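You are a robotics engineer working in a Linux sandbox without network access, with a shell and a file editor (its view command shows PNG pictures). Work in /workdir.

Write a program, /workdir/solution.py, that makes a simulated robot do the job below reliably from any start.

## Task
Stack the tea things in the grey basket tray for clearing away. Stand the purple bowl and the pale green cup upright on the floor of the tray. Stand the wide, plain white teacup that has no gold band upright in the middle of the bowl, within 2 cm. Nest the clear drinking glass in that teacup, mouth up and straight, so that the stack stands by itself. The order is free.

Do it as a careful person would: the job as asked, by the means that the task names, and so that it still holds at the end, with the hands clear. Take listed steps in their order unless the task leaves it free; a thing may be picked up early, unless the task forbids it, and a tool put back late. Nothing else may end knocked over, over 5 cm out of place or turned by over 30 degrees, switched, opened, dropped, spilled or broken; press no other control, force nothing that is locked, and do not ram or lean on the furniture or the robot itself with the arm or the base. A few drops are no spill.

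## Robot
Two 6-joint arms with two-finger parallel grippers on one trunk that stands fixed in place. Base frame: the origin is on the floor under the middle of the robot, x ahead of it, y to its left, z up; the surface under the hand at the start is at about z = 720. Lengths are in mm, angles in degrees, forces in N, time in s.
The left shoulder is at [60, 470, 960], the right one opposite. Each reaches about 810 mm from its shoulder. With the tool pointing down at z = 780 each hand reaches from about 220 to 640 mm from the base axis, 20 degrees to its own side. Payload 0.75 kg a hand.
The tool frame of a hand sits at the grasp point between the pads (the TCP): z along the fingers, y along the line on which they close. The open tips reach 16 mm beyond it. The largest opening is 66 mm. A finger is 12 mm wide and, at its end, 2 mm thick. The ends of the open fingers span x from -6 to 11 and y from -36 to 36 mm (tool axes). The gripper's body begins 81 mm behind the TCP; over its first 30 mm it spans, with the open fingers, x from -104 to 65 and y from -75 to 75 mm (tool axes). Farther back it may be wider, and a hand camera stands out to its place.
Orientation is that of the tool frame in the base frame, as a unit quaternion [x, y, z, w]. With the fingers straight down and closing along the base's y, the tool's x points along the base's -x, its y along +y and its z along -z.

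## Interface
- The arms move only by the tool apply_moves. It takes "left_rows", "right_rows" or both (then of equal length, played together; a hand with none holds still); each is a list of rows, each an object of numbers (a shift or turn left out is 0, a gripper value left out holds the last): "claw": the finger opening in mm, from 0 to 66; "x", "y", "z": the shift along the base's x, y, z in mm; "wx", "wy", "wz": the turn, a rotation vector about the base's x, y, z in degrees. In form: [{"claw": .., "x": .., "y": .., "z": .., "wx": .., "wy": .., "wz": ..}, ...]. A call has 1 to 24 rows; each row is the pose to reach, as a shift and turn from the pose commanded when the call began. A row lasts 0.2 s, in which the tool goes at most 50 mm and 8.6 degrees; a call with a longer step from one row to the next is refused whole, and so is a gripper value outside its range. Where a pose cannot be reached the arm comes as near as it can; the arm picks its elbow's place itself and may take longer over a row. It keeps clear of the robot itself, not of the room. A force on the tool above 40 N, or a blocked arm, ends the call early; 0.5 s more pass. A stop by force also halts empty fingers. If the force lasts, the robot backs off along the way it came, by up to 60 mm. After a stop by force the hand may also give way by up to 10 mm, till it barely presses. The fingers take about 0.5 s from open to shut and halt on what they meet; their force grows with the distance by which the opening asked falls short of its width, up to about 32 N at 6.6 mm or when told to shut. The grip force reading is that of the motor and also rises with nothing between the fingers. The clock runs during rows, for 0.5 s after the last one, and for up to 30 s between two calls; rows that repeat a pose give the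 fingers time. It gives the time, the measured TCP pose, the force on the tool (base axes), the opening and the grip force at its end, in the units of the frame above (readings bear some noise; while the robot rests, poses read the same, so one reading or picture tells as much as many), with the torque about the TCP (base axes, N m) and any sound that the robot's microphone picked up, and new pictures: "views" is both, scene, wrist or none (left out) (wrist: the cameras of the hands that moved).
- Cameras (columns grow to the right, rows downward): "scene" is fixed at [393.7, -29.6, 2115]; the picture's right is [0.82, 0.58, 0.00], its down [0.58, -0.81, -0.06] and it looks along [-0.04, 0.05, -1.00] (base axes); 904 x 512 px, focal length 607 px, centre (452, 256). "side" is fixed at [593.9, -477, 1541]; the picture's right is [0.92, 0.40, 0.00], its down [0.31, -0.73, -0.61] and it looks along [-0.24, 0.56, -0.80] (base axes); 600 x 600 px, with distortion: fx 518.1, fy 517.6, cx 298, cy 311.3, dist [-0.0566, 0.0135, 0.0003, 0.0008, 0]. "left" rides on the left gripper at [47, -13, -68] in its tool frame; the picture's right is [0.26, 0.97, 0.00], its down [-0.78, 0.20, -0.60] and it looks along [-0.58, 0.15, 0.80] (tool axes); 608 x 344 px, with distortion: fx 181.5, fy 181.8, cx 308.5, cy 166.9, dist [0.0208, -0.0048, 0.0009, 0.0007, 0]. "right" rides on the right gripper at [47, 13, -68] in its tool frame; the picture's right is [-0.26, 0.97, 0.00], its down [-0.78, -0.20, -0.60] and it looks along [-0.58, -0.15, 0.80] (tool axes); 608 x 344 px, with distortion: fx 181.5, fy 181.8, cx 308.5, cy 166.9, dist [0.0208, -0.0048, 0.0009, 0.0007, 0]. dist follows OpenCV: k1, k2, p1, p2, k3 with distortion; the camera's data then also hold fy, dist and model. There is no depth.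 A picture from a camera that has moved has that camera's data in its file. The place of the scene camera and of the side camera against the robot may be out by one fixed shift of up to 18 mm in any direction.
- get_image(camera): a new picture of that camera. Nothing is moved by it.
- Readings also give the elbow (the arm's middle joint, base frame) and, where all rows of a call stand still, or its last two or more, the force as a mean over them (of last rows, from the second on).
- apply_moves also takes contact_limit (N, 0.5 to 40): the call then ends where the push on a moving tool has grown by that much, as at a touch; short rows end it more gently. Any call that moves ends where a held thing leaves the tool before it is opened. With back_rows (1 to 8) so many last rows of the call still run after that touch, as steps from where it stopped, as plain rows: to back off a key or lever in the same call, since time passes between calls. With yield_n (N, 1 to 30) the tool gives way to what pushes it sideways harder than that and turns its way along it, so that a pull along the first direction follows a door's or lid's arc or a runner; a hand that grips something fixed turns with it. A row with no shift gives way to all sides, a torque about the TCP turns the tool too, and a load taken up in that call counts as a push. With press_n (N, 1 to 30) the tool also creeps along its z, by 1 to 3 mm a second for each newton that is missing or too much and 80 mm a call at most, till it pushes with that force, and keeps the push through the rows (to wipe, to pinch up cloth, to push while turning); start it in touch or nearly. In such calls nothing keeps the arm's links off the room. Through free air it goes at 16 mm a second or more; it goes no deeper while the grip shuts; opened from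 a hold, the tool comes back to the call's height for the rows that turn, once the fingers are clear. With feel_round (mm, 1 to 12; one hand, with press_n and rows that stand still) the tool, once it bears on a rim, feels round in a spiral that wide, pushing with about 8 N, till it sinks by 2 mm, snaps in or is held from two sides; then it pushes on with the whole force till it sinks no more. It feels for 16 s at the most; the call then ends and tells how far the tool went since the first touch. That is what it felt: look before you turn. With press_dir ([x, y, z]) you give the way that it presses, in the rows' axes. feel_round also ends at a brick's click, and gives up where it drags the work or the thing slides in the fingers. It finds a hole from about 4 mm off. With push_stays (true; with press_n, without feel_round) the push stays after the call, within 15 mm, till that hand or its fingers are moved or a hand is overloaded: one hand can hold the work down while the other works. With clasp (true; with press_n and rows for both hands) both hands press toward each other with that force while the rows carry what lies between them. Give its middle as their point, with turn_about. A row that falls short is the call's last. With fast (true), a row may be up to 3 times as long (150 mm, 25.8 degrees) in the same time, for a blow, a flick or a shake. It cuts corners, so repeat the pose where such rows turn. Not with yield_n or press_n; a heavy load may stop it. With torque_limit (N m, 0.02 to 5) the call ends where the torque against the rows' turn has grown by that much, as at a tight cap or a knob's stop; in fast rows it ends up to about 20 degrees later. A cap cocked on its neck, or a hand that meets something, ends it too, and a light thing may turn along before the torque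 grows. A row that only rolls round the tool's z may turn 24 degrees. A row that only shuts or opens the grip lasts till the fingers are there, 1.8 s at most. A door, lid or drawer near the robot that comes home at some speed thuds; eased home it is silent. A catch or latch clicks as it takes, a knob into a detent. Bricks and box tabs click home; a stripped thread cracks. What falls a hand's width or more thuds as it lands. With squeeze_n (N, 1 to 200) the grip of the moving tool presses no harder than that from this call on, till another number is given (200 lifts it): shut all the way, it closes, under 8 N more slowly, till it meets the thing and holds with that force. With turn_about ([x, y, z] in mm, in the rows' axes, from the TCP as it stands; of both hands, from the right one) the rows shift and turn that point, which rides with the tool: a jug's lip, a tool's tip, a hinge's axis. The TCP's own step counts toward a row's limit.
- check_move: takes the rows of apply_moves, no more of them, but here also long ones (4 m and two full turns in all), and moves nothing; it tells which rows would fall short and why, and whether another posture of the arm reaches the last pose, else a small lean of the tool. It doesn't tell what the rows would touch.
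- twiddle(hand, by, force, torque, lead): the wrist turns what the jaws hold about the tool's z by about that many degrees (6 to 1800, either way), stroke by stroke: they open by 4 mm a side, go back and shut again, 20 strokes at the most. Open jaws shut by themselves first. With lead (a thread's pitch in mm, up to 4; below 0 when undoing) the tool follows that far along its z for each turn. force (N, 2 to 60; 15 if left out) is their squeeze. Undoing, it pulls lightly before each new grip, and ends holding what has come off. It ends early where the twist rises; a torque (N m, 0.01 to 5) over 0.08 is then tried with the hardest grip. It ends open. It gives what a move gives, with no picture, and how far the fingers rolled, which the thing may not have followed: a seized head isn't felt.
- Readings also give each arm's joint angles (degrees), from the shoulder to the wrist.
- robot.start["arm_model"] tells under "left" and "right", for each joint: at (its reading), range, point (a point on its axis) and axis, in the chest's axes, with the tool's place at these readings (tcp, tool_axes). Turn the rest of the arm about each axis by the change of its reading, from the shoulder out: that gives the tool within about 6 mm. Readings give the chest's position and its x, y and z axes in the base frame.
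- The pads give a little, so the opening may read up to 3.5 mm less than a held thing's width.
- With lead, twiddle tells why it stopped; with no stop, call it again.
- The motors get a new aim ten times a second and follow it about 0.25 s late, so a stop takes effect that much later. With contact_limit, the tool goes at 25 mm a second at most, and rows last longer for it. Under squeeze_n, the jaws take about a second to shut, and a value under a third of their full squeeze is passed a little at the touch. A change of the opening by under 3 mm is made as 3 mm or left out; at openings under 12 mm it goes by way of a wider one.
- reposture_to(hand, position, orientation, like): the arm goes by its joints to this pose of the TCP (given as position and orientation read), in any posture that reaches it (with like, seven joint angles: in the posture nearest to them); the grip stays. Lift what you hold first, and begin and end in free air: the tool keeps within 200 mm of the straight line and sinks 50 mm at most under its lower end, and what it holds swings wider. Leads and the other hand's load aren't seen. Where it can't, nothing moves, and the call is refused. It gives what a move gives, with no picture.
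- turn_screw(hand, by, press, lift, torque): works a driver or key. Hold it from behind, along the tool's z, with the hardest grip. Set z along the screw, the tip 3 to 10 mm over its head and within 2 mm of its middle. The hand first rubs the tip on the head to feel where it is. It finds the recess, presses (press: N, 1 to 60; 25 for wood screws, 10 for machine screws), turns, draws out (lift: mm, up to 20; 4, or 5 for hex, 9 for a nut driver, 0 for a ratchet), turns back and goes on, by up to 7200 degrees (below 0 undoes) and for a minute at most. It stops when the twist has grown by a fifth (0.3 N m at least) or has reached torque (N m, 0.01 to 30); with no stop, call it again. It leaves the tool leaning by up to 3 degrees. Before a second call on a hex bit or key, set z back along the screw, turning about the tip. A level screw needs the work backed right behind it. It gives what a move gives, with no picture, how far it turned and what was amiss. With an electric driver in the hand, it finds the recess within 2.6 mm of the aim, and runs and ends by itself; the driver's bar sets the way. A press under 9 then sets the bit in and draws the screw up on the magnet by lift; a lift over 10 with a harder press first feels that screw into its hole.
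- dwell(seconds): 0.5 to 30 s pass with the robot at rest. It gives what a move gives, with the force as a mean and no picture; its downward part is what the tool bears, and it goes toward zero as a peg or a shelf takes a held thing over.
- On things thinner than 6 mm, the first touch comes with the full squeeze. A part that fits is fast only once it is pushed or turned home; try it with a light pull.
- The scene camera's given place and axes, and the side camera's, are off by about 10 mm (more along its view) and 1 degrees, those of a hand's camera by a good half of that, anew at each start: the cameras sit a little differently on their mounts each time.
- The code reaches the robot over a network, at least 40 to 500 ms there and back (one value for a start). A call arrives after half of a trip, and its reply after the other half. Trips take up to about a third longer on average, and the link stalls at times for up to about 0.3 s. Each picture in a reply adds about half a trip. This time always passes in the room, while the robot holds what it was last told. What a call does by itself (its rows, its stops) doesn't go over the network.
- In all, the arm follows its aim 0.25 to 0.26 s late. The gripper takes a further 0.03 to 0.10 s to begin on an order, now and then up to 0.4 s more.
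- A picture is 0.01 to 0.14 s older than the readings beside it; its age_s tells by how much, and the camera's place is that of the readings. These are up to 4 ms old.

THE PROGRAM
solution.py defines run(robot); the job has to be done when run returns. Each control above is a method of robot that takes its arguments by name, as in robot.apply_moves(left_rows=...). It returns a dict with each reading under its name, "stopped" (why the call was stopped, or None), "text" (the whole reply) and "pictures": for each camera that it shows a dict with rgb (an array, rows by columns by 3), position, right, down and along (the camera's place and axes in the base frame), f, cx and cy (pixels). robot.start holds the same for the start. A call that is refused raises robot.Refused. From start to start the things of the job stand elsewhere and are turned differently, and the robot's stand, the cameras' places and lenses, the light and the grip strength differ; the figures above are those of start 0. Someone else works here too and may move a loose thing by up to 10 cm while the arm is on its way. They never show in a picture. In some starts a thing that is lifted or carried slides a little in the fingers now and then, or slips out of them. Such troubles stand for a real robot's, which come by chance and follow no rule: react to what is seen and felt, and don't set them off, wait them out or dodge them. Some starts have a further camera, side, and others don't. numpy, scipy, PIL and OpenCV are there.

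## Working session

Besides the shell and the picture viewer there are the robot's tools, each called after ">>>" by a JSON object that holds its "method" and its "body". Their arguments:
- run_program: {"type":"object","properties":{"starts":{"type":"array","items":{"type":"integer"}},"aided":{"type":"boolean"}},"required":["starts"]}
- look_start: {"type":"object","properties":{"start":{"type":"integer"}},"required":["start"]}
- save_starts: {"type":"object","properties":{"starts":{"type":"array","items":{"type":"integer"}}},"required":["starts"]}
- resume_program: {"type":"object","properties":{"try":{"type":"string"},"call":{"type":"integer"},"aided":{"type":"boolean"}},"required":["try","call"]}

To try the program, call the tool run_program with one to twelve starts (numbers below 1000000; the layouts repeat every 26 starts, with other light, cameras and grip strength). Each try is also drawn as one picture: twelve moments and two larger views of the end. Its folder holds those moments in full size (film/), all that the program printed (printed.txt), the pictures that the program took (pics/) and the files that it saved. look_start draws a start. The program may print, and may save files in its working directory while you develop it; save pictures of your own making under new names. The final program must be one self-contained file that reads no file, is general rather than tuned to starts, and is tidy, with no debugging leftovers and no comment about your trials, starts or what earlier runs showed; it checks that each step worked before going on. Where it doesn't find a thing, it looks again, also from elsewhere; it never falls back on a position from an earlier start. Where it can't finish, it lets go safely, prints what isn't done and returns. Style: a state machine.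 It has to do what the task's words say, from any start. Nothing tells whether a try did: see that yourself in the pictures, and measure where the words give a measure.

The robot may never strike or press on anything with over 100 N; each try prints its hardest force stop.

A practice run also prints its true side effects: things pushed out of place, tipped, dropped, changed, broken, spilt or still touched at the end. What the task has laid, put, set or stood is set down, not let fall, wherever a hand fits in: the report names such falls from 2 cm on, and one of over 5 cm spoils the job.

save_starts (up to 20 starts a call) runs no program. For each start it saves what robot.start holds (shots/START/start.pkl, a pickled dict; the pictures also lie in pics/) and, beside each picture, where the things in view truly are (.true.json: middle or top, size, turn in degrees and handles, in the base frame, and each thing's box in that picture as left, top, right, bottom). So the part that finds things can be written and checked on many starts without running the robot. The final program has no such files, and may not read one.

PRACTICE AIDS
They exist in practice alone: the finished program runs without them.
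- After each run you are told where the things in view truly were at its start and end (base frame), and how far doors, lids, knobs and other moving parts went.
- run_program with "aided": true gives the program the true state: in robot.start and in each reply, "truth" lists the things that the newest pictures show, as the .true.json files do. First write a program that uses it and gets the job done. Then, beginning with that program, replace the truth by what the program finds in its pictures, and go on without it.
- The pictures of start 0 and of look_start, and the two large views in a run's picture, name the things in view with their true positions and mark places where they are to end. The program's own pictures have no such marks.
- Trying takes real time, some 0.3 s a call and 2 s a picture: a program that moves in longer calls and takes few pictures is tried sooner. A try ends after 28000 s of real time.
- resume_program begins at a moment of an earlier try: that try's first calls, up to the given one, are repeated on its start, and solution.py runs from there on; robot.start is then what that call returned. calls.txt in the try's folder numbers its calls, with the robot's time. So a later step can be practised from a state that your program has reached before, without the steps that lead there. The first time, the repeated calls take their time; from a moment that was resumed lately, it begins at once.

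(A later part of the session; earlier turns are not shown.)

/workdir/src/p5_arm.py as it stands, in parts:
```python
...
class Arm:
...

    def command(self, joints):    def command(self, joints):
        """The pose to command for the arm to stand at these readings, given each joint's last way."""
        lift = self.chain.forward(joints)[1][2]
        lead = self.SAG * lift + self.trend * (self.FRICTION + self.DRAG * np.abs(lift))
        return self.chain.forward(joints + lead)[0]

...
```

```bash
cd /workdir && sed -i 's/    def command(self, joints):    def command(self, joints):/    def command(self, joints):/' src/p5_arm.py && python3 mk.py devtools.py && cat mk.py && cat topple.py | head -60 && cat fault.py | head -40; cat mks.sh; cat rep.py
```

```text
import sys,glob
src=''.join(open(f).read() for f in sorted(glob.glob('/workdir/src/p*.py')))
extra=''.join(open(f).read() for f in sys.argv[1:])
open('/workdir/lib.py','w').write(src)
open('/workdir/solution.py','w').write(src+extra)


# ---- practice only: tip the glass over, so that the recovery can be worked on
_done=[False]; _way=[None]; _lift,_plan=Job.lift,Job.plan; SEED=globals().get('SEED',0)
def plan(s):
    r=_plan(s)
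    if s.name!='glass' or _done[0]: return r
    w=s.world; g=w.pose('glass'); rng=np.random.default_rng(SEED+int(abs(np.sum(s.robot.start['left_position'])*10)))
    for _ in range(300):
        way=rng.uniform(0,360); d=heading(way)
        ends=np.array([g.p+d*k+UP*35+np.cross(UP,d)*e for k in (60,100,135) for e in (-20,20)])
        if w.room(ends,'glass')<19.9 or any(w.inside(e+d*15,'tray') for e in ends): continue
        o=[]
        for side,flip,sg in product((-90,90),(-1,1),(-1,1)):
            grip=SHAPES['glass'].grip(way+side-g.numbers()[5],flip,sg*26,0.5); tool=g@grip
            if tool.R[:,2]@d<0: continue
            T=turn(np.cross(UP,d)*46); piv=g.p+d*27
            o.append((hand_cost(w,s.arm,'glass',tool,30)+s.arm.strain(Pose(piv+T@(tool.p-piv),T@tool.R)),grip))
        c,grip=min(o,key=lambda x:x[0])
        if c<25: break
    s.grip=grip; _way[0]=way
    return r
def lift(s):
    if s.name!='glass' or _done[0]: return _lift(s)
    _done[0]=True; w,arm=s.world,s.arm; g=s.hanging(); d=heading(_way[0]); piv=g.p+d*27
    for a in (23,46):
        T=turn(np.cross(UP,d)*a); s.bring(Pose(piv+T@(g.p-piv)+UP*3,T@g.R),8)
    arm.grip(36); arm.back_off(45); arm.grip(0); arm.go(g.shifted(UP*70)@s.held.inverse(),14)
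    tr('STAGED way %.0f'%_way[0],g.p,REC[0].truth.get('glass'))
    raise Trouble('staged fall')
Job.lift,Job.plan=lift,plan

# ---- practice only: make one check of my own fail once
_KEYS={(308.0, 174.0, 1094.0): 55, (345.0, 236.0, 1011.0): 60, (362.0, 209.0, 1049.0): 3, (310.0, 172.0, 1074.0): 36, (372.0, 192.0, 1014.0): 58, (423.0, 302.0, 1052.0): 53, (323.0, 145.0, 1008.0): 59, (342.0, 242.0, 1028.0): 6, (388.0, 292.0, 1048.0): 62, (350.0, 230.0, 1079.0): 35, (304.0, 183.0, 1097.0): 2, (347.0, 233.0, 1059.0): 52, (383.0, 168.0, 968.0): 56, (376.0, 288.0, 1015.0): 61, (368.0, 292.0, 994.0): 34, (343.0, 240.0, 1054.0): 31, (378.0, 180.0, 992.0): 33, (354.0, 223.0, 1061.0): 29, (310.0, 172.0, 1050.0): 38, (323.0, 145.0, 1016.0): 7, (313.0, 165.0, 1040.0): 32, (353.0, 225.0, 1010.0): 4, (310.0, 171.0, 1056.0): 27, (340.0, 244.0, 1073.0): 1, (360.0, 214.0, 1042.0): 8, (373.0, 246.0, 1002.0): 5, (305.0, 181.0, 1096.0): 28, (396.0, 251.0, 1009.0): 26, (445.0, 286.0, 1004.0): 57, (358.0, 216.0, 995.0): 54, (334.0, 252.0, 1064.0): 37, (390.0, 238.0, 988.0): 30}
_faults={52:('glass','again'),53:('teacup','again'),54:('cup','again'),55:('bowl','again'),56:('glass','lift'),57:('teacup','lift'),58:('glass','again'),59:('teacup','again')}
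_n=[0]
def _case(job): return _faults.get(_KEYS.get(tuple(np.round(job.robot.start['left_position'],0))))
_look=Job.look
def look(s):
    r=_look(s); c=_case(s)
    if c and c[0]==s.name:
        if c[1]=='lift' and STATE[0]=='lift' and _n[0]<1: _n[0]+=1; r.discard(s.name); tr('!! FAULT',c)
        if c[1][:4]=='base' and STATE[0]=='carry' and s.base in r and np.linalg.norm((s.hanging().p-s.goal().p)[:2])<20 and _n[0]<(3 if c[1]=='base3' else 1): _n[0]+=1; r.discard(s.base); tr('!! FAULT',c)
        if c[1]=='check' and STATE[0]=='check' and _n[0]<1: _n[0]+=1; r.discard(s.name); tr('!! FAULT',c)
    return r
Job.look=look
_check=Job.check
def check(s):
    r=_check(s); c=_case(s)
    if c and c==(s.name,'again') and _n[0]<1: _n[0]+=1; s.slipped.add(s.name); tr('!! FAULT',c)
    return r
Job.check=check
python3 - <<'PY'
s=open('/workdir/stage_t.py').read().replace('#PLAN',open('/workdir/stageplan.py').read())
open('/workdir/stage.py','w').write(s)
PY
python3 mk.py devtools.py stage.py "$@"
"""margins of traced runs"""
import sys,glob,re,pickle,numpy as np
for d in sorted(sum((glob.glob('/workdir/runs/%s*'%a) for a in sys.argv[1:]),[])):
    T=open(d+'/trace.txt').read().split('\n'); S=pickle.load(open(d+'/snaps.pkl','rb')); tr=S[-1]['truth']; t0=S[0]['truth']
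    def ax(t,k):
        o=t[k]; a=o['yaw']*np.pi/180; return np.array(o['centre'][:2])-{'teacup':12.5,'cup':14.5}.get(k,0)*np.array([np.cos(a),np.sin(a)])
    st=None; cal=[]; moved=[]; errs=[]; held=[]; low={}
    for i,l in enumerate(T):
        m=re.match(r'\s*\d+ == (\w+) (\w+)',l)
        if m: st,nm=m.groups()
        if st=='calibrate' and ' tray ' in l: cal.append(float(l.split('/')[-1]))
        m=re.match(r'\s*\d+  at (\w+) \[(.*?)\] TRUE \[(.*?)\]',l)
        if m and st=='take': errs.append('%s %.0f'%(m[1][0],np.linalg.norm((np.array(m[2].split(),float)[:3]-np.array(m[3].split(),float))[:2])))
        if 'fit#' in l and st in('approach','take','check'):
            for n,c,s in re.findall(r'(\w+) (\d+)/([\d.]+)',l):
                if n==nm and ' at ' in T[i+1]: low[n]=min(low.get(n,1),float(s))
        if 'TROUBLE' in l:
            k=[s for s in S if s['i']>=int(l.split()[0])][0]; n=k['name']
            moved.append('%s/%s moved %.0f'%(st,n,np.linalg.norm(ax(k['truth'],n)-ax(t0,n)) if n in t0 else -1))
    print(d.split('/')[-1],'cal',len(cal),'%.2f'%min(cal),'low',' '.join('%s %.2f'%(k[0],v) for k,v in low.items()),'| axis %.0f box %.0f glass %.0f'%(np.linalg.norm(ax(tr,'teacup')-ax(tr,'bowl')),np.linalg.norm(np.array(tr['teacup']['centre'][:2])-ax(tr,'bowl')),np.linalg.norm(ax(tr,'glass')-ax(tr,'teacup'))),'tilt',[tr[k]['tilt'] for k in('bowl','cup','teacup','glass')],moved)
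```

>>> {"method": "run_program", "body": {"starts": [999331,128,129,130,131,132,133,134,135,136,137,138], "aided": true}}

```text
start 999331: the program ran to its end; ended at 435 s after 232 calls; force stops 0; side effects: none; picture: runs/039_start999331/film.png
truly, at the start (base frame, mm): purple plastic bowl middle [349.0, 276.0, 760.0], turned 6.0 degrees; grey basket tray top [440.0, 0.0, 723.0], turned -90.0 degrees; gold-banded cup middle [435.0, -254.0, 755.0], turned -90.0 degrees; teacup middle [520.0, 228.0, 751.0], turned -90.0 degrees; purple tub top [349.0, 276.0, 724.0], turned 6.0 degrees; drinking glass middle [320.0, -240.0, 774.0], turned -90.0 degrees; teacup top [520.0, 240.0, 727.0], turned -90.0 degrees; grey basket tray middle [440.0, 0.0, 754.0], turned -90.0 degrees; small paper scrap middle [654.0, -23.0, 721.0], its own corners [[649.0, -12.0, 721.0], [649.0, -34.0, 721.0], [659.0, -34.0, 721.0], [659.0, -12.0, 720.0]], 100% lying open; pink tea box lid middle [520.0, -405.0, 765.0], turned 25.0 degrees; pink tea box middle [520.0, -405.0, 743.0], turned 25.0 degrees; paper napkin middle [627.0, 404.0, 725.0], its own corners [[582.0, 457.0, 724.0], [599.0, 340.0, 725.0], [672.0, 350.0, 725.0], [656.0, 467.0, 725.0]], 100% lying open
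truly, at the end (base frame, mm): purple plastic bowl middle [376.0, 2.0, 763.0], turned -115.0 degrees; grey basket tray top [440.0, 0.0, 723.0], turned -90.0 degrees; gold-banded cup middle [528.0, -52.0, 758.0], turned 20.0 degrees; teacup middle [378.0, -10.0, 758.0], turned -117.0 degrees; purple tub top [376.0, 2.0, 727.0], turned -115.0 degrees; drinking glass middle [383.0, 1.0, 793.0], turned -126.0 degrees; teacup top [384.0, 1.0, 734.0], turned -117.0 degrees; left zip lip middle [231.0, -595.0, 723.0], turned -86.0 degrees; pink tea box lid middle [520.0, -405.0, 765.0], turned 25.0 degrees; clear zip bag middle [298.0, -650.0, 727.0]; middle zip lip middle [235.0, -655.0, 723.0], turned -86.0 degrees; pink tea box middle [520.0, -405.0, 743.0], turned 25.0 degrees; pink sugar box lid middle [565.0, -500.0, 765.0], turned 28.0 degrees; bag clip arm middle [482.0, -613.0, 725.0], turned to 0.0 degrees (shut 0.0, open 70.0); right zip lip middle [239.0, -714.0, 723.0], turned -86.0 degrees; yellow bag clip middle [483.0, -619.0, 725.0], turned 62.0 degrees
truly, parts that move: bag clip arm turns from 0 (shut) to 70 (open) degrees: 0 at the start, 0 to 0 on the way, 0 at the end; bag clip catch turns from 0 (shut) to 35 (open) degrees: -0 at the start, -0 to -0 on the way, -0 at the end
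lift: the drinking glass has left the fingers

start 128: the program ran to its end; ended at 304 s after 153 calls; force stops 0; side effects: none; picture: runs/039_start128/film.png
truly, at the start (base frame, mm): purple plastic bowl middle [320.0, 282.0, 760.0], turned -33.0 degrees; grey basket tray top [440.0, -50.0, 723.0], turned -90.0 degrees; gold-banded cup middle [435.0, -304.0, 755.0], turned -90.0 degrees; teacup middle [520.0, 178.0, 751.0], turned -90.0 degrees; purple tub top [320.0, 282.0, 724.0], turned -33.0 degrees; drinking glass middle [320.0, -290.0, 774.0], turned -90.0 degrees; teacup top [520.0, 190.0, 727.0], turned -90.0 degrees; grey basket tray middle [440.0, -50.0, 754.0], turned -90.0 degrees
truly, at the end (base frame, mm): purple plastic bowl middle [378.0, -25.0, 763.0], turned -166.0 degrees; grey basket tray top [440.0, -50.0, 723.0], turned -90.0 degrees; gold-banded cup middle [515.0, -108.0, 758.0], turned 9.0 degrees; teacup middle [380.0, -33.0, 758.0], turned -133.0 degrees; purple tub top [378.0, -25.0, 727.0], turned -166.0 degrees; drinking glass middle [388.0, -25.0, 793.0], turned 28.0 degrees; teacup top [388.0, -25.0, 734.0], turned -133.0 degrees; pink tea box lid middle [520.0, -455.0, 765.0], turned 25.0 degrees; left zip lip middle [231.0, -645.0, 723.0], turned -86.0 degrees; pink tea box middle [520.0, -455.0, 743.0], turned 25.0 degrees; clear zip bag middle [298.0, -700.0, 727.0]; middle zip lip middle [235.0, -705.0, 723.0], turned -86.0 degrees; pink sugar box lid middle [565.0, -550.0, 765.0], turned 28.0 degrees; bag clip catch middle [505.0, -622.0, 725.0], turned to -0.0 degrees (shut 0.0, open 35.0); pink sugar box middle [565.0, -550.0, 743.0], turned 28.0 degrees; bag clip arm middle [482.0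, -664.0, 725.0], turned to 0.0 degrees (shut 0.0, open 70.0)
truly, parts that move: bag clip catch turns from 0 (shut) to 35 (open) degrees: -0 at the start, -0 to -0 on the way, -0 at the end; bag clip arm turns from 0 (shut) to 70 (open) degrees: 0 at the start, 0 to 0 on the way, 0 at the end

start 129: the program ran to its end; ended at 286 s after 153 calls; force stops 0; side effects: none; picture: runs/039_start129/film.png
truly, at the start (base frame, mm): purple plastic bowl middle [271.0, 349.0, 760.0], turned -125.0 degrees; grey basket tray top [455.0, 13.0, 723.0], turned -88.0 degrees; gold-banded cup middle [435.0, -254.0, 755.0], turned -90.0 degrees; teacup middle [520.0, 228.0, 751.0], turned -90.0 degrees; purple tub top [271.0, 349.0, 724.0], turned -125.0 degrees; drinking glass middle [320.0, -240.0, 774.0], turned -90.0 degrees; teacup top [520.0, 240.0, 727.0], turned -90.0 degrees; grey basket tray middle [455.0, 13.0, 754.0], turned -88.0 degrees; paper napkin middle [627.0, 403.0, 725.0], its own corners [[582.0, 457.0, 724.0], [599.0, 340.0, 725.0], [672.0, 350.0, 725.0], [656.0, 467.0, 725.0]], 100% lying open; paper napkin middle [630.0, 407.0, 724.0], its own corners [[587.0, 461.0, 724.0], [599.0, 344.0, 724.0], [673.0, 352.0, 724.0], [661.0, 469.0, 724.0]], 100% lying open; paper napkin middle [636.0, 399.0, 724.0], its own corners [[600.0, 458.0, 724.0], [599.0, 340.0, 724.0], [673.0, 340.0, 724.0], [674.0, 458.0, 724.0]], 100% lying open
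truly, at the end (base frame, mm): purple plastic bowl middle [389.0, -1.0, 763.0], turned 50.0 degrees; grey basket tray top [455.0, 13.0, 723.0], turned -88.0 degrees; gold-banded cup middle [541.0, -47.0, 758.0], turned 3.0 degrees; teacup middle [388.0, -14.0, 758.0], turned -118.0 degrees; purple tub top [389.0, -1.0, 727.0], turned 50.0 degrees; drinking glass middle [394.0, -2.0, 793.0], turned 18.0 degrees; teacup top [394.0, -3.0, 734.0], turned -118.0 degrees; left zip lip middle [231.0, -595.0, 723.0], turned -86.0 degrees; clear zip bag middle [298.0, -650.0, 727.0]; pink tea box lid middle [520.0, -405.0, 765.0], turned 25.0 degrees; middle zip lip middle [235.0, -655.0, 723.0], turned -86.0 degrees; pink tea box middle [520.0, -405.0, 743.0], turned 25.0 degrees; pink sugar box lid middle [565.0, -500.0, 765.0], turned 28.0 degrees; bag clip catch middle [505.0, -572.0, 725.0], turned to -0.0 degrees (shut 0.0, open 35.0); right zip lip middle [239.0, -714.0, 723.0], turned -86.0 degrees; bag clip arm middle [482.0, -614.0, 725.0], turned to 0.0 degrees (shut 0.0, open 70.0)
truly, parts that move: bag clip arm turns from 0 (shut) to 70 (open) degrees: 0 at the start, 0 to 0 on the way, 0 at the end; bag clip catch turns from 0 (shut) to 35 (open) degrees: -0 at the start, -0 to -0 on the way, -0 at the end

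start 130: the program ran to its end; ended at 301 s after 151 calls; force stops 0; side effects: none; picture: runs/039_start130/film.png
truly, at the start (base frame, mm): purple plastic bowl middle [323.0, 320.0, 760.0], turned -24.0 degrees; grey basket tray top [441.0, -38.0, 723.0], turned -91.0 degrees; gold-banded cup middle [435.0, -304.0, 755.0], turned -90.0 degrees; teacup middle [520.0, 178.0, 751.0], turned -90.0 degrees; purple tub top [323.0, 320.0, 724.0], turned -24.0 degrees; drinking glass middle [320.0, -290.0, 774.0], turned -90.0 degrees; teacup top [520.0, 190.0, 727.0], turned -90.0 degrees; grey basket tray middle [441.0, -38.0, 754.0], turned -91.0 degrees; paper napkin middle [627.0, 353.0, 725.0], its own corners [[582.0, 407.0, 724.0], [599.0, 290.0, 725.0], [672.0, 300.0, 725.0], [656.0, 417.0, 725.0]], 100% lying open; paper napkin middle [630.0, 357.0, 724.0], its own corners [[587.0, 411.0, 724.0], [599.0, 294.0, 724.0], [673.0, 302.0, 724.0], [661.0, 419.0, 724.0]], 100% lying open; paper napkin middle [636.0, 349.0, 724.0], its own corners [[600.0, 408.0, 724.0], [599.0, 290.0, 724.0], [673.0, 290.0, 724.0], [673.0, 408.0, 724.0]], 100% lying open
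truly, at the end (base frame, mm): purple plastic bowl middle [385.0, -17.0, 763.0], turned -159.0 degrees; grey basket tray top [441.0, -38.0, 723.0], turned -91.0 degrees; gold-banded cup middle [526.0, -93.0, 758.0], turned 25.0 degrees; teacup middle [384.0, -25.0, 758.0], turned -121.0 degrees; purple tub top [385.0, -17.0, 727.0], turned -159.0 degrees; drinking glass middle [390.0, -14.0, 793.0], turned 45.0 degrees; teacup top [390.0, -14.0, 734.0], turned -121.0 degrees; pink tea box lid middle [520.0, -455.0, 765.0], turned 25.0 degrees; left zip lip middle [231.0, -645.0, 723.0], turned -86.0 degrees; pink tea box middle [520.0, -455.0, 743.0], turned 25.0 degrees; clear zip bag middle [298.0, -700.0, 727.0]; middle zip lip middle [235.0, -705.0, 723.0], turned -86.0 degrees; pink sugar box lid middle [565.0, -550.0, 765.0], turned 28.0 degrees; pink sugar box middle [565.0, -550.0, 743.0], turned 28.0 degrees; bag clip arm middle [482.0, -664.0, 725.0], turned to 0.0 degrees (shut 0.0, open 70.0); yellow bag clip middle [483.0, -669.0, 725.0], turned 62.0 degrees
truly, parts that move: bag clip arm turns from 0 (shut) to 70 (open) degrees: 0 at the start, 0 to 0 on the way, 0 at the end; kettle lid turns from 0 (shut) to 82 (open) degrees: -0 at the start, -0 to -0 on the way, -0 at the end; bag clip catch turns from 0 (shut) to 35 (open) degrees: -0 at the start, -0 to -0 on the way, -0 at the end

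start 131: the program ran to its end; ended at 339 s after 154 calls; force stops 0; side effects: none; picture: runs/039_start131/film.png
truly, at the start (base frame, mm): purple plastic bowl middle [329.0, 299.0, 760.0], turned 62.0 degrees; grey basket tray top [440.0, 0.0, 723.0], turned -90.0 degrees; gold-banded cup middle [435.0, -254.0, 755.0], turned -90.0 degrees; teacup middle [520.0, 228.0, 751.0], turned -90.0 degrees; purple tub top [329.0, 299.0, 724.0], turned 62.0 degrees; drinking glass middle [320.0, -240.0, 774.0], turned -90.0 degrees; teacup top [520.0, 240.0, 727.0], turned -90.0 degrees; grey basket tray middle [440.0, 0.0, 754.0], turned -90.0 degrees
truly, at the end (base frame, mm): purple plastic bowl middle [380.0, -6.0, 763.0], turned -72.0 degrees; grey basket tray top [440.0, 0.0, 723.0], turned -90.0 degrees; gold-banded cup middle [523.0, -52.0, 758.0], turned 45.0 degrees; teacup middle [381.0, -14.0, 758.0], turned -117.0 degrees; purple tub top [380.0, -6.0, 727.0], turned -72.0 degrees; drinking glass middle [386.0, -3.0, 793.0], turned 8.0 degrees; teacup top [386.0, -3.0, 734.0], turned -117.0 degrees; left zip lip middle [231.0, -595.0, 723.0], turned -86.0 degrees; pink tea box lid middle [520.0, -405.0, 765.0], turned 25.0 degrees; clear zip bag middle [298.0, -650.0, 727.0]; middle zip lip middle [235.0, -655.0, 723.0], turned -86.0 degrees; pink tea box middle [520.0, -405.0, 743.0], turned 25.0 degrees; pink sugar box lid middle [565.0, -500.0, 765.0], turned 28.0 degrees; bag clip arm middle [482.0, -613.0, 725.0], turned to 0.0 degrees (shut 0.0, open 70.0); right zip lip middle [239.0, -714.0, 723.0], turned -86.0 degrees; yellow bag clip middle [483.0, -619.0, 725.0], turned 62.0 degrees
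truly, parts that move: bag clip arm turns from 0 (shut) to 70 (open) degrees: 0 at the start, 0 to 0 on the way, 0 at the end; bag clip catch turns from 0 (shut) to 35 (open) degrees: -0 at the start, -0 to -0 on the way, -0 at the end

start 132: the program ran to its end; ended at 317 s after 157 calls; force stops 0; side effects: none; picture: runs/039_start132/film.png
truly, at the start (base frame, mm): purple plastic bowl middle [325.0, 306.0, 760.0], turned -28.0 degrees; grey basket tray top [440.0, 0.0, 723.0], turned -90.0 degrees; gold-banded cup middle [435.0, -254.0, 755.0], turned -90.0 degrees; teacup middle [520.0, 228.0, 751.0], turned -90.0 degrees; purple tub top [325.0, 306.0, 724.0], turned -28.0 degrees; drinking glass middle [320.0, -240.0, 774.0], turned -90.0 degrees; teacup top [520.0, 240.0, 727.0], turned -90.0 degrees; grey basket tray middle [440.0, 0.0, 754.0], turned -90.0 degrees; small paper scrap middle [654.0, -23.0, 721.0], its own corners [[649.0, -12.0, 721.0], [649.0, -34.0, 721.0], [659.0, -34.0, 721.0], [659.0, -12.0, 720.0]], 100% lying open
truly, at the end (base frame, mm): purple plastic bowl middle [377.0, 0.0, 763.0], turned -161.0 degrees; grey basket tray top [440.0, 0.0, 723.0], turned -90.0 degrees; gold-banded cup middle [525.0, -54.0, 758.0], turned 24.0 degrees; teacup middle [379.0, -7.0, 758.0], turned -116.0 degrees; purple tub top [377.0, 0.0, 727.0], turned -161.0 degrees; drinking glass middle [385.0, 4.0, 793.0], turned 12.0 degrees; teacup top [385.0, 4.0, 734.0], turned -116.0 degrees; left zip lip middle [231.0, -595.0, 723.0], turned -86.0 degrees; pink tea box lid middle [520.0, -405.0, 765.0], turned 25.0 degrees; clear zip bag middle [298.0, -650.0, 727.0]; middle zip lip middle [235.0, -655.0, 723.0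], turned -86.0 degrees; pink tea box middle [520.0, -405.0, 743.0], turned 25.0 degrees; pink sugar box lid middle [565.0, -500.0, 765.0], turned 28.0 degrees; bag clip catch middle [505.0, -572.0, 725.0], turned to -0.0 degrees (shut 0.0, open 35.0); bag clip arm middle [482.0, -614.0, 725.0], turned to 0.0 degrees (shut 0.0, open 70.0); right zip lip middle [239.0, -714.0, 723.0], turned -86.0 degrees
truly, parts that move: bag clip catch turns from 0 (shut) to 35 (open) degrees: -0 at the start, -0 to -0 on the way, -0 at the end; bag clip arm turns from 0 (shut) to 70 (open) degrees: 0 at the start, 0 to 0 on the way, 0 at the end

start 133: the program ran to its end; ended at 283 s after 154 calls; force stops 0; side effects: none; picture: runs/039_start133/film.png
truly, at the start (base frame, mm): purple plastic bowl middle [340.0, 277.0, 760.0], turned -121.0 degrees; grey basket tray top [376.0, -15.0, 723.0], turned -94.0 degrees; gold-banded cup middle [435.0, -254.0, 755.0], turned -90.0 degrees; teacup middle [520.0, 228.0, 751.0], turned -90.0 degrees; purple tub top [340.0, 277.0, 724.0], turned -121.0 degrees; drinking glass middle [320.0, -240.0, 774.0], turned -90.0 degrees; teacup top [520.0, 240.0, 727.0], turned -90.0 degrees; grey basket tray middle [376.0, -15.0, 754.0], turned -94.0 degrees; paper napkin middle [627.0, 404.0, 725.0], its own corners [[582.0, 457.0, 724.0], [599.0, 340.0, 725.0], [672.0, 350.0, 725.0], [656.0, 467.0, 725.0]], 100% lying open; paper napkin middle [630.0, 407.0, 724.0], its own corners [[587.0, 462.0, 724.0], [599.0, 344.0, 724.0], [673.0, 352.0, 724.0], [660.0, 469.0, 724.0]], 100% lying open; paper napkin middle [636.0, 399.0, 724.0], its own corners [[599.0, 458.0, 724.0], [599.0, 340.0, 724.0], [673.0,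 340.0, 724.0], [673.0, 458.0, 724.0]], 100% lying open; small paper scrap middle [654.0, -23.0, 721.0], its own corners [[649.0, -12.0, 721.0], [649.0, -34.0, 721.0], [659.0, -34.0, 721.0], [659.0, -12.0, 720.0]], 100% lying open; pink tea box lid middle [520.0, -405.0, 765.0], turned 25.0 degrees
truly, at the end (base frame, mm): purple plastic bowl middle [317.0, 1.0, 763.0], turned -122.0 degrees; grey basket tray top [376.0, -15.0, 723.0], turned -94.0 degrees; gold-banded cup middle [463.0, -72.0, 758.0], turned 30.0 degrees; teacup middle [316.0, -7.0, 758.0], turned -125.0 degrees; purple tub top [317.0, 1.0, 727.0], turned -122.0 degrees; drinking glass middle [323.0, 3.0, 793.0], turned -28.0 degrees; teacup top [323.0, 3.0, 734.0], turned -125.0 degrees; left zip lip middle [231.0, -595.0, 723.0], turned -86.0 degrees; clear zip bag middle [298.0, -650.0, 727.0]; pink tea box lid middle [520.0, -405.0, 765.0], turned 25.0 degrees; middle zip lip middle [235.0, -655.0, 723.0], turned -86.0 degrees; pink tea box middle [520.0, -405.0, 743.0], turned 25.0 degrees; pink sugar box lid middle [565.0, -500.0, 765.0], turned 28.0 degrees; right zip lip middle [239.0, -714.0, 723.0], turned -86.0 degrees; bag clip arm middle [482.0, -613.0, 725.0], turned to 0.0 degrees (shut 0.0, open 70.0); yellow bag clip middle [483.0, -619.0, 725.0], turned 62.0 degrees
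truly, parts that move: bag clip catch turns from 0 (shut) to 35 (open) degrees: -0 at the start, -0 to -0 on the way, -0 at the end; bag clip arm turns from 0 (shut) to 70 (open) degrees: 0 at the start, 0 to 0 on the way, 0 at the end

start 134: the program ran to its end; ended at 344 s after 156 calls; force stops 0; side effects: none; picture: runs/039_start134/film.png
truly, at the start (base frame, mm): purple plastic bowl middle [314.0, 345.0, 760.0], turned -143.0 degrees; grey basket tray top [413.0, -83.0, 723.0], turned 82.0 degrees; gold-banded cup middle [435.0, -304.0, 755.0], turned -90.0 degrees; teacup middle [520.0, 178.0, 751.0], turned -90.0 degrees; purple tub top [314.0, 345.0, 724.0], turned -143.0 degrees; drinking glass middle [320.0, -290.0, 774.0], turned -90.0 degrees; teacup top [520.0, 190.0, 727.0], turned -90.0 degrees; grey basket tray middle [413.0, -83.0, 754.0], turned 82.0 degrees; paper napkin middle [627.0, 354.0, 725.0], its own corners [[582.0, 407.0, 724.0], [599.0, 290.0, 725.0], [672.0, 300.0, 725.0], [656.0, 417.0, 725.0]], 100% lying open; paper napkin middle [630.0, 357.0, 724.0], its own corners [[587.0, 412.0, 724.0], [599.0, 294.0, 724.0], [673.0, 302.0, 724.0], [660.0, 419.0, 724.0]], 100% lying open; paper napkin middle [636.0, 349.0, 724.0], its own corners [[599.0, 408.0, 724.0], [599.0, 290.0, 724.0], [673.0, 290.0, 724.0], [673.0, 408.0, 724.0]], 100% lying open; small paper scrap middle [654.0, -73.0, 721.0], its own corners [[649.0, -62.0, 721.0], [649.0, -84.0, 721.0], [659.0, -84.0, 721.0], [659.0, -62.0, 720.0]], 100% lying open
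truly, at the end (base frame, mm): purple plastic bowl middle [353.0, -52.0, 763.0], turned -38.0 degrees; grey basket tray top [413.0, -83.0, 723.0], turned 82.0 degrees; gold-banded cup middle [494.0, -147.0, 758.0], turned -13.0 degrees; teacup middle [349.0, -63.0, 758.0], turned -151.0 degrees; purple tub top [353.0, -52.0, 727.0], turned -38.0 degrees; drinking glass middle [361.0, -57.0, 793.0], turned -21.0 degrees; teacup top [359.0, -57.0, 734.0], turned -151.0 degrees; pink tea box lid middle [520.0, -455.0, 765.0], turned 25.0 degrees; left zip lip middle [231.0, -645.0, 723.0], turned -86.0 degrees; pink tea box middle [520.0, -455.0, 743.0], turned 25.0 degrees; clear zip bag middle [298.0, -700.0, 727.0]; middle zip lip middle [235.0, -705.0, 723.0], turned -86.0 degrees; pink sugar box lid middle [565.0, -550.0, 765.0], turned 28.0 degrees; bag clip catch middle [505.0, -622.0, 725.0], turned to -0.0 degrees (shut 0.0, open 35.0); pink sugar box middle [565.0, -550.0, 743.0], turned 28.0 degrees; bag clip arm middle [482.0, -663.0, 725.0], turned to 0.0 degrees (shut 0.0, open 70.0)
truly, parts that move: bag clip catch turns from 0 (shut) to 35 (open) degrees: -0 at the start, -0 to -0 on the way, -0 at the end; bag clip arm turns from 0 (shut) to 70 (open) degrees: 0 at the start, 0 to 0 on the way, 0 at the end

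start 135: the program ran to its end; ended at 303 s after 159 calls; force stops 0; side effects: none; picture: runs/039_start135/film.png
truly, at the start (base frame, mm): purple plastic bowl middle [324.0, 354.0, 760.0], turned 135.0 degrees; grey basket tray top [448.0, -22.0, 723.0], turned -79.0 degrees; gold-banded cup middle [435.0, -254.0, 755.0], turned -90.0 degrees; teacup middle [520.0, 228.0, 751.0], turned -90.0 degrees; purple tub top [324.0, 354.0, 724.0], turned 135.0 degrees; drinking glass middle [320.0, -240.0, 774.0], turned -90.0 degrees; teacup top [520.0, 240.0, 727.0], turned -90.0 degrees; grey basket tray middle [448.0, -22.0, 754.0], turned -79.0 degrees
truly, at the end (base frame, mm): purple plastic bowl middle [378.0, -14.0, 763.0], turned 163.0 degrees; grey basket tray top [448.0, -22.0, 723.0], turned -79.0 degrees; gold-banded cup middle [527.0, -59.0, 758.0], turned 48.0 degrees; teacup middle [381.0, -22.0, 758.0], turned -117.0 degrees; purple tub top [378.0, -14.0, 727.0], turned 163.0 degrees; drinking glass middle [386.0, -11.0, 793.0], turned -14.0 degrees; teacup top [386.0, -11.0, 734.0], turned -117.0 degrees; left zip lip middle [231.0, -595.0, 723.0], turned -86.0 degrees; pink tea box lid middle [520.0, -405.0, 765.0], turned 25.0 degrees; clear zip bag middle [298.0, -650.0, 727.0]; middle zip lip middle [235.0, -655.0, 723.0], turned -86.0 degrees; pink tea box middle [520.0, -405.0, 743.0], turned 25.0 degrees; pink sugar box lid middle [565.0, -500.0, 765.0], turned 28.0 degrees; bag clip catch middle [505.0, -572.0, 725.0], turned to -0.0 degrees (shut 0.0, open 35.0); bag clip arm middle [482.0, -614.0, 725.0], turned to 0.0 degrees (shut 0.0, open 70.0); right zip lip middle [239.0, -714.0, 723.0], turned -86.0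 degrees
truly, parts that move: bag clip catch turns from 0 (shut) to 35 (open) degrees: -0 at the start, -0 to -0 on the way, -0 at the end; bag clip arm turns from 0 (shut) to 70 (open) degrees: 0 at the start, 0 to 0 on the way, 0 at the end

start 136: the program ran to its end; ended at 323 s after 153 calls; force stops 0; side effects: none; picture: runs/039_start136/film.png
truly, at the start (base frame, mm): purple plastic bowl middle [340.0, 282.0, 760.0], turned 152.0 degrees; grey basket tray top [467.0, -19.0, 723.0], turned -91.0 degrees; gold-banded cup middle [435.0, -254.0, 755.0], turned -90.0 degrees; teacup middle [520.0, 228.0, 751.0], turned -90.0 degrees; purple tub top [340.0, 282.0, 724.0], turned 152.0 degrees; drinking glass middle [320.0, -240.0, 774.0], turned -90.0 degrees; teacup top [520.0, 240.0, 727.0], turned -90.0 degrees; grey basket tray middle [467.0, -19.0, 754.0], turned -91.0 degrees; small paper scrap middle [654.0, -23.0, 721.0], its own corners [[649.0, -12.0, 721.0], [649.0, -34.0, 721.0], [659.0, -34.0, 721.0], [659.0, -12.0, 720.0]], 100% lying open; pink tea box lid middle [520.0, -405.0, 765.0], turned 25.0 degrees
truly, at the end (base frame, mm): purple plastic bowl middle [403.0, -4.0, 763.0], turned 32.0 degrees; grey basket tray top [467.0, -19.0, 723.0], turned -91.0 degrees; gold-banded cup middle [539.0, -81.0, 758.0], turned 17.0 degrees; teacup middle [402.0, -12.0, 758.0], turned -131.0 degrees; purple tub top [403.0, -4.0, 727.0], turned 32.0 degrees; drinking glass middle [412.0, -5.0, 792.0], turned 20.0 degrees; teacup top [410.0, -3.0, 734.0], turned -131.0 degrees; left zip lip middle [231.0, -595.0, 723.0], turned -86.0 degrees; clear zip bag middle [298.0, -650.0, 727.0]; pink tea box lid middle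 [520.0, -405.0, 765.0], turned 25.0 degrees; middle zip lip middle [235.0, -655.0, 723.0], turned -86.0 degrees; pink tea box middle [520.0, -405.0, 743.0], turned 25.0 degrees; pink sugar box lid middle [565.0, -500.0, 765.0], turned 28.0 degrees; right zip lip middle [239.0, -714.0, 723.0], turned -86.0 degrees; bag clip arm middle [482.0, -613.0, 725.0], turned to 0.0 degrees (shut 0.0, open 70.0); pink sugar box middle [565.0, -500.0, 743.0], turned 28.0 degrees
truly, parts that move: bag clip catch turns from 0 (shut) to 35 (open) degrees: -0 at the start, -0 to -0 on the way, -0 at the end; bag clip arm turns from 0 (shut) to 70 (open) degrees: 0 at the start, 0 to 0 on the way, 0 at the end

start 137: the program ran to its end; ended at 308 s after 162 calls; force stops 0; side effects: none; picture: runs/039_start137/film.png
truly, at the start (base frame, mm): purple plastic bowl middle [319.0, 280.0, 760.0], turned -168.0 degrees; grey basket tray top [453.0, -52.0, 723.0], turned 93.0 degrees; gold-banded cup middle [435.0, -304.0, 755.0], turned -90.0 degrees; teacup middle [520.0, 178.0, 751.0], turned -90.0 degrees; purple tub top [319.0, 280.0, 724.0], turned -168.0 degrees; drinking glass middle [320.0, -290.0, 774.0], turned -90.0 degrees; teacup top [520.0, 190.0, 727.0], turned -90.0 degrees; grey basket tray middle [453.0, -52.0, 754.0], turned 93.0 degrees
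truly, at the end (base frame, mm): purple plastic bowl middle [388.0, -29.0, 763.0], turned 73.0 degrees; grey basket tray top [453.0, -52.0, 723.0], turned 93.0 degrees; gold-banded cup middle [528.0, -102.0, 758.0], turned 22.0 degrees; teacup middle [386.0, -36.0, 758.0], turned -148.0 degrees; purple tub top [388.0, -29.0, 727.0], turned 73.0 degrees; drinking glass middle [396.0, -29.0, 793.0], turned 37.0 degrees; teacup top [396.0, -30.0, 734.0], turned -148.0 degrees; left zip lip middle [231.0, -645.0, 723.0], turned -86.0 degrees; pink tea box lid middle [520.0, -455.0, 765.0], turned 25.0 degrees; pink tea box middle [520.0, -455.0, 743.0], turned 25.0 degrees; clear zip bag middle [298.0, -700.0, 727.0]; middle zip lip middle [235.0, -705.0, 723.0], turned -86.0 degrees; pink sugar box lid middle [565.0, -550.0, 765.0], turned 28.0 degrees; bag clip catch middle [505.0, -622.0, 725.0], turned to -0.0 degrees (shut 0.0, open 35.0); bag clip arm middle [482.0, -664.0, 725.0], turned to 0.0 degrees (shut 0.0, open 70.0); pink sugar box middle [565.0, -550.0, 743.0], turned 28.0 degrees
truly, parts that move: bag clip catch turns from 0 (shut) to 35 (open) degrees: -0 at the start, -0 to -0 on the way, -0 at the end; bag clip arm turns from 0 (shut) to 70 (open) degrees: 0 at the start, 0 to 0 on the way, 0 at the end

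start 138: the program ran to its end; ended at 280 s after 155 calls; force stops 0; side effects: none; picture: runs/039_start138/film.png
truly, at the start (base frame, mm): purple plastic bowl middle [364.0, 344.0, 760.0], turned 4.0 degrees; grey basket tray top [400.0, 2.0, 723.0], turned 88.0 degrees; gold-banded cup middle [435.0, -254.0, 755.0], turned -90.0 degrees; teacup middle [520.0, 228.0, 751.0], turned -90.0 degrees; purple tub top [364.0, 344.0, 724.0], turned 4.0 degrees; drinking glass middle [320.0, -240.0, 774.0], turned -90.0 degrees; teacup top [520.0, 240.0, 727.0], turned -90.0 degrees; grey basket tray middle [400.0, 2.0, 754.0], turned 88.0 degrees; small paper scrap middle [654.0, -23.0, 721.0], its own corners [[649.0, -12.0, 721.0], [649.0, -34.0, 721.0], [659.0, -34.0, 721.0], [659.0, -12.0, 720.0]], 100% lying open; paper napkin middle [627.0, 404.0, 725.0], its own corners [[582.0, 457.0, 724.0], [599.0, 340.0, 725.0], [672.0, 350.0, 725.0], [656.0, 467.0, 725.0]], 100% lying open; paper napkin middle [630.0, 407.0, 724.0], its own corners [[587.0, 462.0, 724.0], [599.0, 344.0, 724.0], [673.0, 352.0, 724.0], [660.0, 469.0, 724.0]], 100% lying open; paper napkin middle [636.0, 399.0, 724.0], its own corners [[599.0, 458.0, 724.0], [599.0, 340.0, 724.0], [673.0, 340.0, 724.0], [673.0, 458.0, 724.0]], 100% lying open; pink tea box lid middle [520.0, -405.0, 765.0], turned 25.0 degrees
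truly, at the end (base frame, mm): purple plastic bowl middle [340.0, 2.0, 763.0], turned 4.0 degrees; grey basket tray top [400.0, 2.0, 723.0], turned 88.0 degrees; gold-banded cup middle [487.0, -48.0, 758.0], turned 43.0 degrees; teacup middle [341.0, -8.0, 758.0], turned -117.0 degrees; purple tub top [340.0, 2.0, 727.0], turned 4.0 degrees; drinking glass middle [346.0, 3.0, 793.0], turned 0.0 degrees; teacup top [346.0, 3.0, 734.0], turned -117.0 degrees; left zip lip middle [231.0, -595.0, 723.0], turned -86.0 degrees; clear zip bag middle [298.0, -650.0, 727.0]; pink tea box lid middle [520.0, -405.0, 765.0], turned 25.0 degrees; middle zip lip middle [235.0, -655.0, 723.0], turned -86.0 degrees; pink tea box middle [520.0, -405.0, 743.0], turned 25.0 degrees; pink sugar box lid middle [565.0, -500.0, 765.0], turned 28.0 degrees; bag clip catch middle [505.0, -572.0, 725.0], turned to -0.0 degrees (shut 0.0, open 35.0); right zip lip middle [239.0, -714.0, 723.0], turned -86.0 degrees; bag clip arm middle [482.0, -613.0, 725.0], turned to 0.0 degrees (shut 0.0, open 70.0)
truly, parts that move: bag clip catch turns from 0 (shut) to 35 (open) degrees: -0 at the start, -0 to -0 on the way, -0 at the end; bag clip arm turns from 0 (shut) to 70 (open) degrees: 0 at the start, 0 to 0 on the way, 0 at the end
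```

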